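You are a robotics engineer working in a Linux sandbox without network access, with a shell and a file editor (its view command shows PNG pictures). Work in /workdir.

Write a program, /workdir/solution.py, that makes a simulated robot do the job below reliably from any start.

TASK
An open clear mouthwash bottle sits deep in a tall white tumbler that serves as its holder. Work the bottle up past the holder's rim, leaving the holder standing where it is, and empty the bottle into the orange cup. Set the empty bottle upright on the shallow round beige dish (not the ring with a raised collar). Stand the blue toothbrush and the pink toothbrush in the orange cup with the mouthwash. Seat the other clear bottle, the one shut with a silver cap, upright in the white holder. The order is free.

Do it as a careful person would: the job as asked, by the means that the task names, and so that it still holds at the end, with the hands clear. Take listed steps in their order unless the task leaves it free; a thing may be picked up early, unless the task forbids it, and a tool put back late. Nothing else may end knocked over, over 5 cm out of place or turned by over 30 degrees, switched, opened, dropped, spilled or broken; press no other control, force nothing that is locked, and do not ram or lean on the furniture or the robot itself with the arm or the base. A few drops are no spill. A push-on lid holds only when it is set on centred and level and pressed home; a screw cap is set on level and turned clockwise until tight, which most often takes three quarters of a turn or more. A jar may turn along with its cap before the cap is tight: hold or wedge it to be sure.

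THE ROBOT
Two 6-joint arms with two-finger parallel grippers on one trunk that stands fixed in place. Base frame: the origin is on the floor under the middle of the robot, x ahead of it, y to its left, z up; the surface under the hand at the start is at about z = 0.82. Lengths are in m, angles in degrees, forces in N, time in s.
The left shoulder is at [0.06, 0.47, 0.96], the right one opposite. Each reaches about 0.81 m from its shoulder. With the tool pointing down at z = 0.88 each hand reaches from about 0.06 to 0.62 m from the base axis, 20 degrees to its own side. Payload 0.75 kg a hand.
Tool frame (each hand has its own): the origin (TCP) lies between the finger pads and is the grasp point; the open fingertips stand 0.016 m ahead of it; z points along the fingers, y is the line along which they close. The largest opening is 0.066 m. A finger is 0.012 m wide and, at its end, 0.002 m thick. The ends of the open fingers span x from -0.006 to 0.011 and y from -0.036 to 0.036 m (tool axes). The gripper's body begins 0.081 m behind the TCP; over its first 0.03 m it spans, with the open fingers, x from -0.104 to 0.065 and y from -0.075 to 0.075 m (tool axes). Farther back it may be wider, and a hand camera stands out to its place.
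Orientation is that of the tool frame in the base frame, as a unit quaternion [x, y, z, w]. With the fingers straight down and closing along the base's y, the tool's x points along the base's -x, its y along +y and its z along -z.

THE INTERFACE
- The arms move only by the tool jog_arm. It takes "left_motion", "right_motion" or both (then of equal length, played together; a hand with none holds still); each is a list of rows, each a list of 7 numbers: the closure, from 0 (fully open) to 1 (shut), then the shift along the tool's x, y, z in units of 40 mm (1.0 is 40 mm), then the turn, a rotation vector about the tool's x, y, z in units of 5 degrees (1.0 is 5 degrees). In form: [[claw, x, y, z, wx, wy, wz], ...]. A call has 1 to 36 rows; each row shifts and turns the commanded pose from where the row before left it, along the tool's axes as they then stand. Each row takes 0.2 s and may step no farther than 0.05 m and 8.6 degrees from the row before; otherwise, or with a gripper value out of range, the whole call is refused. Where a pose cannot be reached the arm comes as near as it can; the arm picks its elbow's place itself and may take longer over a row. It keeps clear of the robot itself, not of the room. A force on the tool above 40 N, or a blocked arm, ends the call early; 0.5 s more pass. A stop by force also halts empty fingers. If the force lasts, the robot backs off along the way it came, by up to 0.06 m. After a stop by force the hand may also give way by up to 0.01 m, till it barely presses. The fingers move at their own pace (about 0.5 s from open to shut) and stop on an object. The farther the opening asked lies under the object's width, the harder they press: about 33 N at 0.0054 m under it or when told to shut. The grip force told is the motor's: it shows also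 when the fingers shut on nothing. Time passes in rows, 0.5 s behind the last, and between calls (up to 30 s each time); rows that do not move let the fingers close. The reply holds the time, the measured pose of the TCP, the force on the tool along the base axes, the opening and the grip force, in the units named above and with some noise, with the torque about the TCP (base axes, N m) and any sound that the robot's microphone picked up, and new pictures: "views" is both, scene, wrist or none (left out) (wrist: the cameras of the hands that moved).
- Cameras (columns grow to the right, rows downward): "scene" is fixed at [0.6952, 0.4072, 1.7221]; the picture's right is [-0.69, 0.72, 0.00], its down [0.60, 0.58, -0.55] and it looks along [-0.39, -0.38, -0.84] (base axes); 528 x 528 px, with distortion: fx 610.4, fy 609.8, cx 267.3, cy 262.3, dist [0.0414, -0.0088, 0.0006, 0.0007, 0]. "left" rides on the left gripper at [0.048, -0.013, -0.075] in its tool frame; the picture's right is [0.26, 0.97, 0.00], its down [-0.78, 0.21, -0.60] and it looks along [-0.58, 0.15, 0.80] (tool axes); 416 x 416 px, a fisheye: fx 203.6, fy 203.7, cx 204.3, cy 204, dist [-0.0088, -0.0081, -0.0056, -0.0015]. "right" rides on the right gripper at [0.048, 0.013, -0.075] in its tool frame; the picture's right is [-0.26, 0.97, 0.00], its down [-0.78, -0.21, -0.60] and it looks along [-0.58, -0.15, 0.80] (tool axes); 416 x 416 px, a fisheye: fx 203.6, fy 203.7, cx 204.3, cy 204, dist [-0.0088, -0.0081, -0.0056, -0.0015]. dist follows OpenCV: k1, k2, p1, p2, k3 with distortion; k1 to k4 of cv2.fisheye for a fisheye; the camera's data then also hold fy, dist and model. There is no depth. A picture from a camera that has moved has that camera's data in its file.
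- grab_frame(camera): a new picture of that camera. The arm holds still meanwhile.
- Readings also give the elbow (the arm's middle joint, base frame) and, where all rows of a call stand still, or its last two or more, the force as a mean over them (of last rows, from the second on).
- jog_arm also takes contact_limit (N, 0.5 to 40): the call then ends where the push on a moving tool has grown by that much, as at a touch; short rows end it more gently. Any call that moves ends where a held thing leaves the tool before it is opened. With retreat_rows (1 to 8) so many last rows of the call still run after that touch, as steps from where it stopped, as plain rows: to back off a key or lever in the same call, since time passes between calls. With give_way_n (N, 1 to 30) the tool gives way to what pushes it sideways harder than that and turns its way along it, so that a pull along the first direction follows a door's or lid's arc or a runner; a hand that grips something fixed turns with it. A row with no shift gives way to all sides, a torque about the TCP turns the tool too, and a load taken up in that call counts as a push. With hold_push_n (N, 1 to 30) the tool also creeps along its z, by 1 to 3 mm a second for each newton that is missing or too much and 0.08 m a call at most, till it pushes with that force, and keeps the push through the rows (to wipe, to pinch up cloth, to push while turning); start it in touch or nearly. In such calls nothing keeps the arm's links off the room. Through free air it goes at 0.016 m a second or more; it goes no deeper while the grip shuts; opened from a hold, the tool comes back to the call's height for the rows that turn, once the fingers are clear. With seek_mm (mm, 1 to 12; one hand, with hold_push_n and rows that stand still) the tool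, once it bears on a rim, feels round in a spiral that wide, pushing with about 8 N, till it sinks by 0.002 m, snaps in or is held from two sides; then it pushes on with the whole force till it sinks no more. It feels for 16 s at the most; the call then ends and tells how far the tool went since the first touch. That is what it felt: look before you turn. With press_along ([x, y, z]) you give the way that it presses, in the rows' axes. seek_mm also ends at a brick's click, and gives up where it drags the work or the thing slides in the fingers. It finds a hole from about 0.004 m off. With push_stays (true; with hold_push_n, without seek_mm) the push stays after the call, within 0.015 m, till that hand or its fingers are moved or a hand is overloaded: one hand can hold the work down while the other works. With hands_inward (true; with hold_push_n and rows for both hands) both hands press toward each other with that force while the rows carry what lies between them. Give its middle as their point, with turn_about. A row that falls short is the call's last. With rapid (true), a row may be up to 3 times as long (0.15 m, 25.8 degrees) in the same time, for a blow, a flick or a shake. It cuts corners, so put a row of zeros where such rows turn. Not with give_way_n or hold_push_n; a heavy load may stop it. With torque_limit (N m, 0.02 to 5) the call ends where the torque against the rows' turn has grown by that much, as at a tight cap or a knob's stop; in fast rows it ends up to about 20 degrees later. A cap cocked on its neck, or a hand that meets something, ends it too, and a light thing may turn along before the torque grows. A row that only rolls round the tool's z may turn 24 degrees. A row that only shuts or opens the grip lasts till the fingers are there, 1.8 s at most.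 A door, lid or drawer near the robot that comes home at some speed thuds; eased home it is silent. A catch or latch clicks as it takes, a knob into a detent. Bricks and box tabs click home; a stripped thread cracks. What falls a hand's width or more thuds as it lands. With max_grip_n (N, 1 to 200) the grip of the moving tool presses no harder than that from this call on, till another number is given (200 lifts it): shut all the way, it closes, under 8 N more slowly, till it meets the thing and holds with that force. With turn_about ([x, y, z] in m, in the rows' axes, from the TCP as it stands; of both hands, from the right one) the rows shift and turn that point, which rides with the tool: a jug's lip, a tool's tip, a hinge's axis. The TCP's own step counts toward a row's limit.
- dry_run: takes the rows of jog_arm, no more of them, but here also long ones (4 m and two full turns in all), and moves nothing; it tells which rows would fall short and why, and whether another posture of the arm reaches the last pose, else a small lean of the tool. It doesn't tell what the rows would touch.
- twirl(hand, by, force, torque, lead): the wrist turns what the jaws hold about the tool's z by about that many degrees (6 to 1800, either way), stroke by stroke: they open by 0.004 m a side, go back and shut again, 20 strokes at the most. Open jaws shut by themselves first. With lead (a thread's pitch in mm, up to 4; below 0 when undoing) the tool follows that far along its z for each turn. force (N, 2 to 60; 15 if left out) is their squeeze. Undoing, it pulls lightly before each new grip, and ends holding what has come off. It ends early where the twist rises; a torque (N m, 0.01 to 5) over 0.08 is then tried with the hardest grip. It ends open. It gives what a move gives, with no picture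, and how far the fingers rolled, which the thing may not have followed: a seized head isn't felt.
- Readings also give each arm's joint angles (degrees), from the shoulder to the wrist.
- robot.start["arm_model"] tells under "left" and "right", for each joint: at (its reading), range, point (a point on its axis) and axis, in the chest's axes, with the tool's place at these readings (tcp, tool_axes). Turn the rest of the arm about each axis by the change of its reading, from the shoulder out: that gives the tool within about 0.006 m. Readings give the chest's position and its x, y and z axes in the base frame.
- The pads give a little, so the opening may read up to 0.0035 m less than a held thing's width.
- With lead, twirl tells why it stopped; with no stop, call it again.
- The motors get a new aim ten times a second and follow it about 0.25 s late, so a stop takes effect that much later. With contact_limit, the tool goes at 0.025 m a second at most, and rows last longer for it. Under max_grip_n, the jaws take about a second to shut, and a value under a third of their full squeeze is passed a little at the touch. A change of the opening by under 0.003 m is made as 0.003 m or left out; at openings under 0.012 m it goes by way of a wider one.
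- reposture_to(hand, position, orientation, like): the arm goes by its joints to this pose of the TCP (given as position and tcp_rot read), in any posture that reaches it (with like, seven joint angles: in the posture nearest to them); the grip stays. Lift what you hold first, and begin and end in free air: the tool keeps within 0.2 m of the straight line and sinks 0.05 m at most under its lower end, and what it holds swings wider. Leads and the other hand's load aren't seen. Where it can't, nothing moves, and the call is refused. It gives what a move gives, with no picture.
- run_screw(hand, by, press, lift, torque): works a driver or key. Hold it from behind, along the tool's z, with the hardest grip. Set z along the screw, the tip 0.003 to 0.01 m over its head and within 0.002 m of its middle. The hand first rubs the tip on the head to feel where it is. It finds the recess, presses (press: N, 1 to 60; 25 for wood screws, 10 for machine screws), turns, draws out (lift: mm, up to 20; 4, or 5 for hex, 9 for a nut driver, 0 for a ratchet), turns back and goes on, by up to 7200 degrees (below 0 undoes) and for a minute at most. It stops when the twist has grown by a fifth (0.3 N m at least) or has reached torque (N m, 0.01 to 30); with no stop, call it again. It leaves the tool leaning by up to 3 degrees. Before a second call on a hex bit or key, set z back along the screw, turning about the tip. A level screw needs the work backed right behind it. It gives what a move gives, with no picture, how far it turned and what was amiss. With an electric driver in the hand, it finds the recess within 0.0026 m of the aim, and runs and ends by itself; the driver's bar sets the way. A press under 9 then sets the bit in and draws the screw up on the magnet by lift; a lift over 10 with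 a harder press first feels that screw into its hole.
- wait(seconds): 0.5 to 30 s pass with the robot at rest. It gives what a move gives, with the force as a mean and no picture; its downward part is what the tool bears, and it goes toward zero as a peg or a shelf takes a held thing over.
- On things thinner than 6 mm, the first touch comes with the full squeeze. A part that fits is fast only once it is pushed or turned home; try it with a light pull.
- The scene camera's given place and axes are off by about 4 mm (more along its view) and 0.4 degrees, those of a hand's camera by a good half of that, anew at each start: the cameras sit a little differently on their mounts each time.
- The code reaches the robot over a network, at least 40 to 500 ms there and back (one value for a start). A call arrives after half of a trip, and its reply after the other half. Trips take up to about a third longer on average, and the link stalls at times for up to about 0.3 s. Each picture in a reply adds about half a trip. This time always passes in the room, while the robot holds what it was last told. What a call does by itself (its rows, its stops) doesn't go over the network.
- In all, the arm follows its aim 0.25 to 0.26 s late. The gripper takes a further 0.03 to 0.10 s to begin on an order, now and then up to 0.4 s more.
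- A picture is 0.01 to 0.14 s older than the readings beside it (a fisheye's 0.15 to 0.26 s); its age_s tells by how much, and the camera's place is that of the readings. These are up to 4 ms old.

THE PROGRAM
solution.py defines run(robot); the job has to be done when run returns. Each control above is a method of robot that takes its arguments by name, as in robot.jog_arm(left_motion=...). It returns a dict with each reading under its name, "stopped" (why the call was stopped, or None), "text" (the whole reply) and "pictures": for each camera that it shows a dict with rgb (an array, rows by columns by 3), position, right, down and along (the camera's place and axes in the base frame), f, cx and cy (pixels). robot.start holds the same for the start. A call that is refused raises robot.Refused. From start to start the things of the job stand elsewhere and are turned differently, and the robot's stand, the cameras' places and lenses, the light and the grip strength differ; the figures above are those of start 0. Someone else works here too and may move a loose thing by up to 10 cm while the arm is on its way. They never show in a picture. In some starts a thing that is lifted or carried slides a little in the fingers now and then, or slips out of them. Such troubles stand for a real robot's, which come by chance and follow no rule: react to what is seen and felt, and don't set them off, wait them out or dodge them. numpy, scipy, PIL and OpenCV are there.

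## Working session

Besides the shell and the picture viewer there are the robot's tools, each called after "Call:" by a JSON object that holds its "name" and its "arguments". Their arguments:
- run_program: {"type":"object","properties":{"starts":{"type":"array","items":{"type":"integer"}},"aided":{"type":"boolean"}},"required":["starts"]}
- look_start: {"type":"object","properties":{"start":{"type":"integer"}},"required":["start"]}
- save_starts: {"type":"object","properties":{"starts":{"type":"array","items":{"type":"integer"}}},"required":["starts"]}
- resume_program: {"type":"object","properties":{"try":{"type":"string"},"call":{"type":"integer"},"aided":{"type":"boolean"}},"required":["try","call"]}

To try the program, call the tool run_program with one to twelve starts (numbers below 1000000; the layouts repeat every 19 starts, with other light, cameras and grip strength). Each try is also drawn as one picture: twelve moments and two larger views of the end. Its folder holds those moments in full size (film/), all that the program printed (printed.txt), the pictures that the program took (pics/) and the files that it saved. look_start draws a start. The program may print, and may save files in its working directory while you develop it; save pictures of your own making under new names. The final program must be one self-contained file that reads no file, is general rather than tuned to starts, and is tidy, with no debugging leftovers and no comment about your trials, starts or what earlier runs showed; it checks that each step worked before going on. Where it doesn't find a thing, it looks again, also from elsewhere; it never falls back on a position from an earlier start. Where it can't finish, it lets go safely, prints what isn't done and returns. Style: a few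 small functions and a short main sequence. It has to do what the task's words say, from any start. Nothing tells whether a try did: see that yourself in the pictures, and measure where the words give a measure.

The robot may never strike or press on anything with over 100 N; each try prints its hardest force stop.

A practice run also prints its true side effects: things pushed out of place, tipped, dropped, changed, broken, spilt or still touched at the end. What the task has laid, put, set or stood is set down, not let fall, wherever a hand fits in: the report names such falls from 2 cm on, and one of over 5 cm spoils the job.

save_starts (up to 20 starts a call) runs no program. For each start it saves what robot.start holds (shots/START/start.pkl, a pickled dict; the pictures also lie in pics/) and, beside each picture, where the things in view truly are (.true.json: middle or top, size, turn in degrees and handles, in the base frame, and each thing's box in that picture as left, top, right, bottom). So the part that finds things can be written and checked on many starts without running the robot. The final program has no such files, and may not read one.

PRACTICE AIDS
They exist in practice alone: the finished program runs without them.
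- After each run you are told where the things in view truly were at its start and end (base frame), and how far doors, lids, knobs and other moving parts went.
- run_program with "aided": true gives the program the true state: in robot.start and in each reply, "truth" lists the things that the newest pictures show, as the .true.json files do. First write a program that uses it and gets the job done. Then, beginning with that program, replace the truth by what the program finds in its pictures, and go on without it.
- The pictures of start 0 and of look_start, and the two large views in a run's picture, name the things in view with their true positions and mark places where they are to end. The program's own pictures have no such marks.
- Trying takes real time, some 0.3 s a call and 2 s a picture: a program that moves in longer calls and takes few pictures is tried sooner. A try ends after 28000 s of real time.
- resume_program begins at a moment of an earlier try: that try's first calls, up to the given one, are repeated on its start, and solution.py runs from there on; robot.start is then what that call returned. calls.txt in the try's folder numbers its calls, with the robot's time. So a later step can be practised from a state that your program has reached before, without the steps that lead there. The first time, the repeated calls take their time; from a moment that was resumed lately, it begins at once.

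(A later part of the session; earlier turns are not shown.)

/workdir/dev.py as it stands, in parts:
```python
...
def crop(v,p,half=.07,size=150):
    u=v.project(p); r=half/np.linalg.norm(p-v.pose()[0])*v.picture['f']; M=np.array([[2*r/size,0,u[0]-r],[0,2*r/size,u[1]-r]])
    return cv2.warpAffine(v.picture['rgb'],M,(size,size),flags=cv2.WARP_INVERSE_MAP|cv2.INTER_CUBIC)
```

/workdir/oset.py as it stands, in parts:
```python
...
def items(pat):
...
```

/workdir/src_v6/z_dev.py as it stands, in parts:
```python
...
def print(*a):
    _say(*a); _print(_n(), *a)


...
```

```bash
cd /workdir && ls runs/034_start607/film; ls runs/034_start607/pics | grep png | sed -n 15,60p | tr '\n' ' '; sed -n 40,60p runs/034_start607/calls.txt | tr '\n' ';'; python - <<'E'
from PIL import Image, ImageDraw
import glob
fs=sorted(glob.glob('/workdir/runs/034_start607/film/*.png'))
M=Image.new('RGB',(4*320,320))
for i,f in enumerate(fs[3:6]+[fs[7]]):
    im=Image.open(f).convert('RGB'); w,h=im.size
    im=im.crop((int(.5*w),int(.42*h),w,int(.92*h))).resize((320,320),Image.BICUBIC); ImageDraw.Draw(im).text((2,2),f.split('/')[-1],fill=(0,255,0)); M.paste(im,(320*i,0))
M.save('/workdir/v/slip607.png')
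import numpy as np
# end positions as reported: bottle, dish, toner, holder end, holder start, cup end, cup start, brushes
T={600:((.305,-.261),(.308,-.259),(.321,-.117),(.321,-.118),(.32,-.12),(.341,.018),(.342,.021)),
601:((.384,-.167),(.38,-.165),(.319,-.019),(.32,-.02),(.32,-.02),(.287,.078),(.288,.083)),
602:((.357,-.181),(.353,-.18),(.37,-.069),(.37,-.07),(.37,-.07),(.436,.081),(.437,.083)),
603:((.428,-.096),(.427,-.096),(.321,-.068),(.32,-.07),(.32,-.07),(.377,.057),(.377,.062)),
604:((.424,-.231),(.422,-.231),(.32,-.069),(.32,-.07),(.32,-.07),(.317,.02),(.317,.023)),
605:((.437,-.147),(.437,-.146),(.318,-.021),(.319,-.02),(.32,-.02),(.386,.153),(.386,.154)),
606:((.392,-.254),(.393,-.252),(.319,-.119),(.32,-.12),(.32,-.12),(.326,.057),(.324,.061)),
607:((.388,-.265),(.386,-.263),(.323,-.12),(.321,-.12),(.32,-.12),(.334,.003),(.333,.004)),
608:((.459,-.214),(.459,-.212),(.37,-.066),(.37,-.067),(.37,-.07),(.375,.042),(.374,.047)),
609:((.425,-.074),(.421,-.076),(.319,-.017),(.319,-.018),(.32,-.02),(.333,.091),(.33,.096)),
610:((.317,-.25),(.323,-.245),(.321,-.067),(.32,-.068),(.32,-.07),(.327,.054),(.326,.057)),
611:((.407,-.239),(.405,-.236),(.32,-.118),(.32,-.119),(.32,-.12),(.296,.036),(.295,.04))}
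print()
for k,v in T.items():
    v=np.array(v); d=lambda a,b:round(1e3*np.linalg.norm(v[a]-v[b]),1)
    print(k,'bottle-dish',d(0,1),'toner-holder',d(2,3),'holder moved',d(3,4),'cup moved',d(5,6))
E
cmp solution.py runs/034_start611/solution.py && echo "solution is the one that ran"; grep -n "open(\|pickle\|truth\|imwrite\|\.save(" solution.py; tail -60 solution.py
```

```text
00_0s.png
01_12s.png
02_36s.png
03_86s.png
04_103s.png
05_128s.png
06_151s.png
07_199s.png
08_238s.png
09_284s.png
10_350s.png
11_391s.png
034_right.png 039_right.png 041_right.png 046_right.png 050_right.png 064_right.png 068_right.png 070_right.png 083_scene.png 085_left.png 087_left.png 090_left.png 092_left.png 096_right.png 098_right.png 100_right.png 103_right.png 105_right.png 107_right.png 110_right.png 115_right.png 117_right.png 124_right.png 140_right.png 143_right.png 153_right.png 156_left.png 157_right.png 159_right.png 161_right.png 173_right.png 189_left.png 192_right.png 196_left.png 198_left.png 200_left.png 202_left.png 215_left.png 223_left.png 226_left.png 228_left.png 231_left.png 233_left.png 246_left.png 253_left.png 40 86.8 s jog_arm;41 87.6 s jog_arm;42 88.6 s jog_arm;43 89.4 s jog_arm;44 90.6 s jog_arm;45 91.4 s jog_arm;46 92.2 s jog_arm;47 93.1 s jog_arm;48 94.1 s jog_arm;49 94.9 s jog_arm;50 95.7 s jog_arm;51 97.1 s jog_arm;52 99.7 s jog_arm;53 100.5 s jog_arm;54 102.0 s reposture_to;55 102.8 s jog_arm;56 103.6 s jog_arm;57 105.6 s jog_arm;58 106.4 s jog_arm;59 108.2 s jog_arm;60 109.4 s jog_arm;
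600 bottle-dish 3.6 toner-holder 1.0 holder moved 2.2 cup moved 3.2
601 bottle-dish 4.5 toner-holder 1.4 holder moved 0.0 cup moved 5.1
602 bottle-dish 4.1 toner-holder 1.0 holder moved 0.0 cup moved 2.2
603 bottle-dish 1.0 toner-holder 2.2 holder moved 0.0 cup moved 5.0
604 bottle-dish 2.0 toner-holder 1.0 holder moved 0.0 cup moved 3.0
605 bottle-dish 1.0 toner-holder 1.4 holder moved 1.0 cup moved 1.0
606 bottle-dish 2.2 toner-holder 1.4 holder moved 0.0 cup moved 4.5
607 bottle-dish 2.8 toner-holder 2.0 holder moved 1.0 cup moved 1.4
608 bottle-dish 2.0 toner-holder 1.0 holder moved 3.0 cup moved 5.1
609 bottle-dish 4.5 toner-holder 1.0 holder moved 2.2 cup moved 5.8
610 bottle-dish 7.8 toner-holder 1.4 holder moved 2.0 cup moved 3.2
611 bottle-dish 3.6 toner-holder 1.0 holder moved 1.0 cup moved 4.1
solution is the one that ran
        bench.see(view, "cup")
        found = {colour: find_standing_brush(view, colour, bench.foot("cup")) for colour in colours}
        shafts = {colour: shaft for colour, shaft in found.items() if shaft is not None} | shafts
        if len(shafts) == len(colours):
            break
    bench.brushes_in_cup = shafts


def stand_brush(bench, colour):
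    """Stand a toothbrush in the cup, head up."""
    bench.right.travel(PARKED)
    grasp = locate_brush(bench.left, colour)
    if grasp:
        insertion = best_insertion(bench.obstacles("dish"), bench.brushes_in_cup.values())
        pick_brush(bench.left, colour, grasp)
        insert_brush(bench, *insertion)
    see_brushes(bench, [*bench.brushes_in_cup, colour])
    if colour not in bench.brushes_in_cup:
        raise Trouble(f"the {colour} toothbrush is not standing in the cup")


def still_to_do(bench):
    """The parts of the job that are not done, each with the step that does it."""
    for name, place, what in (("bottle", "dish", "set the open bottle on the dish"),
                              ("capped", "holder", "seat the capped bottle in the holder")):
        if bench.stands_on.get(name) != place or name in bench.right.dropped:
            yield what, partial(carry, bench, name, place)
    if not bench.poured:
        yield "empty the open bottle into the cup", partial(pour, bench)
    for colour in ("blue", "pink"):
        if colour not in bench.brushes_in_cup:
            yield f"stand the {colour} toothbrush in the cup", partial(stand_brush, bench, colour)


def worked(step):
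    """Run a step; tell whether it went through, and print why if it didn't."""
    try:
        step()
        return True
    except Trouble as trouble:
        print(f"Trouble: {trouble}.")
        return False


def run(robot):
    """Do the parts of the job one by one; after any trouble, look round anew and take up what is left."""
    bench, failures, in_order = Bench(robot), Counter(), False
    for _ in range(30):
        if not in_order and not any(worked(partial(look_round, bench)) for _ in range(3)):
            break
        what, step = next((todo for todo in still_to_do(bench) if failures[todo[0]] < 5), (None, None))
        if step is None:
            break
        in_order = worked(step)
        failures[what] += not in_order
    worked(partial(let_go, bench))
    for arm in (bench.left, bench.right):
        worked(partial(arm.travel, PARKED))
    for what, _ in still_to_do(bench):
        print(f"Not done: {what}.")
```

View /workdir/v/slip607.png

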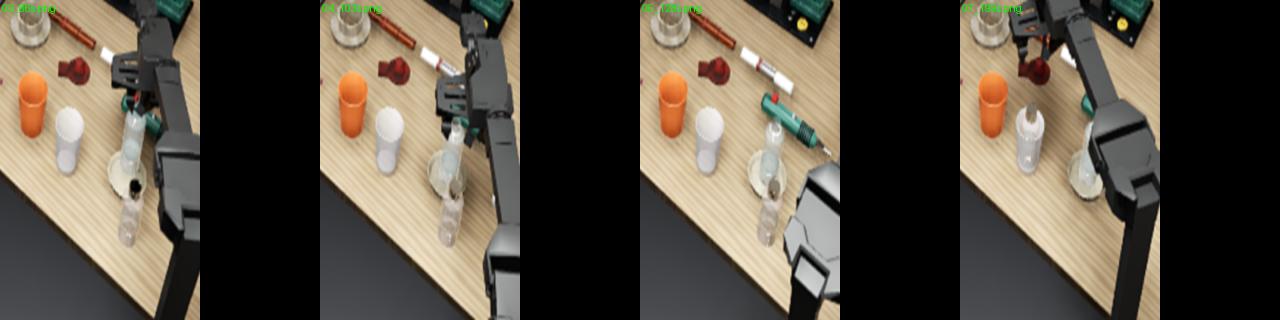

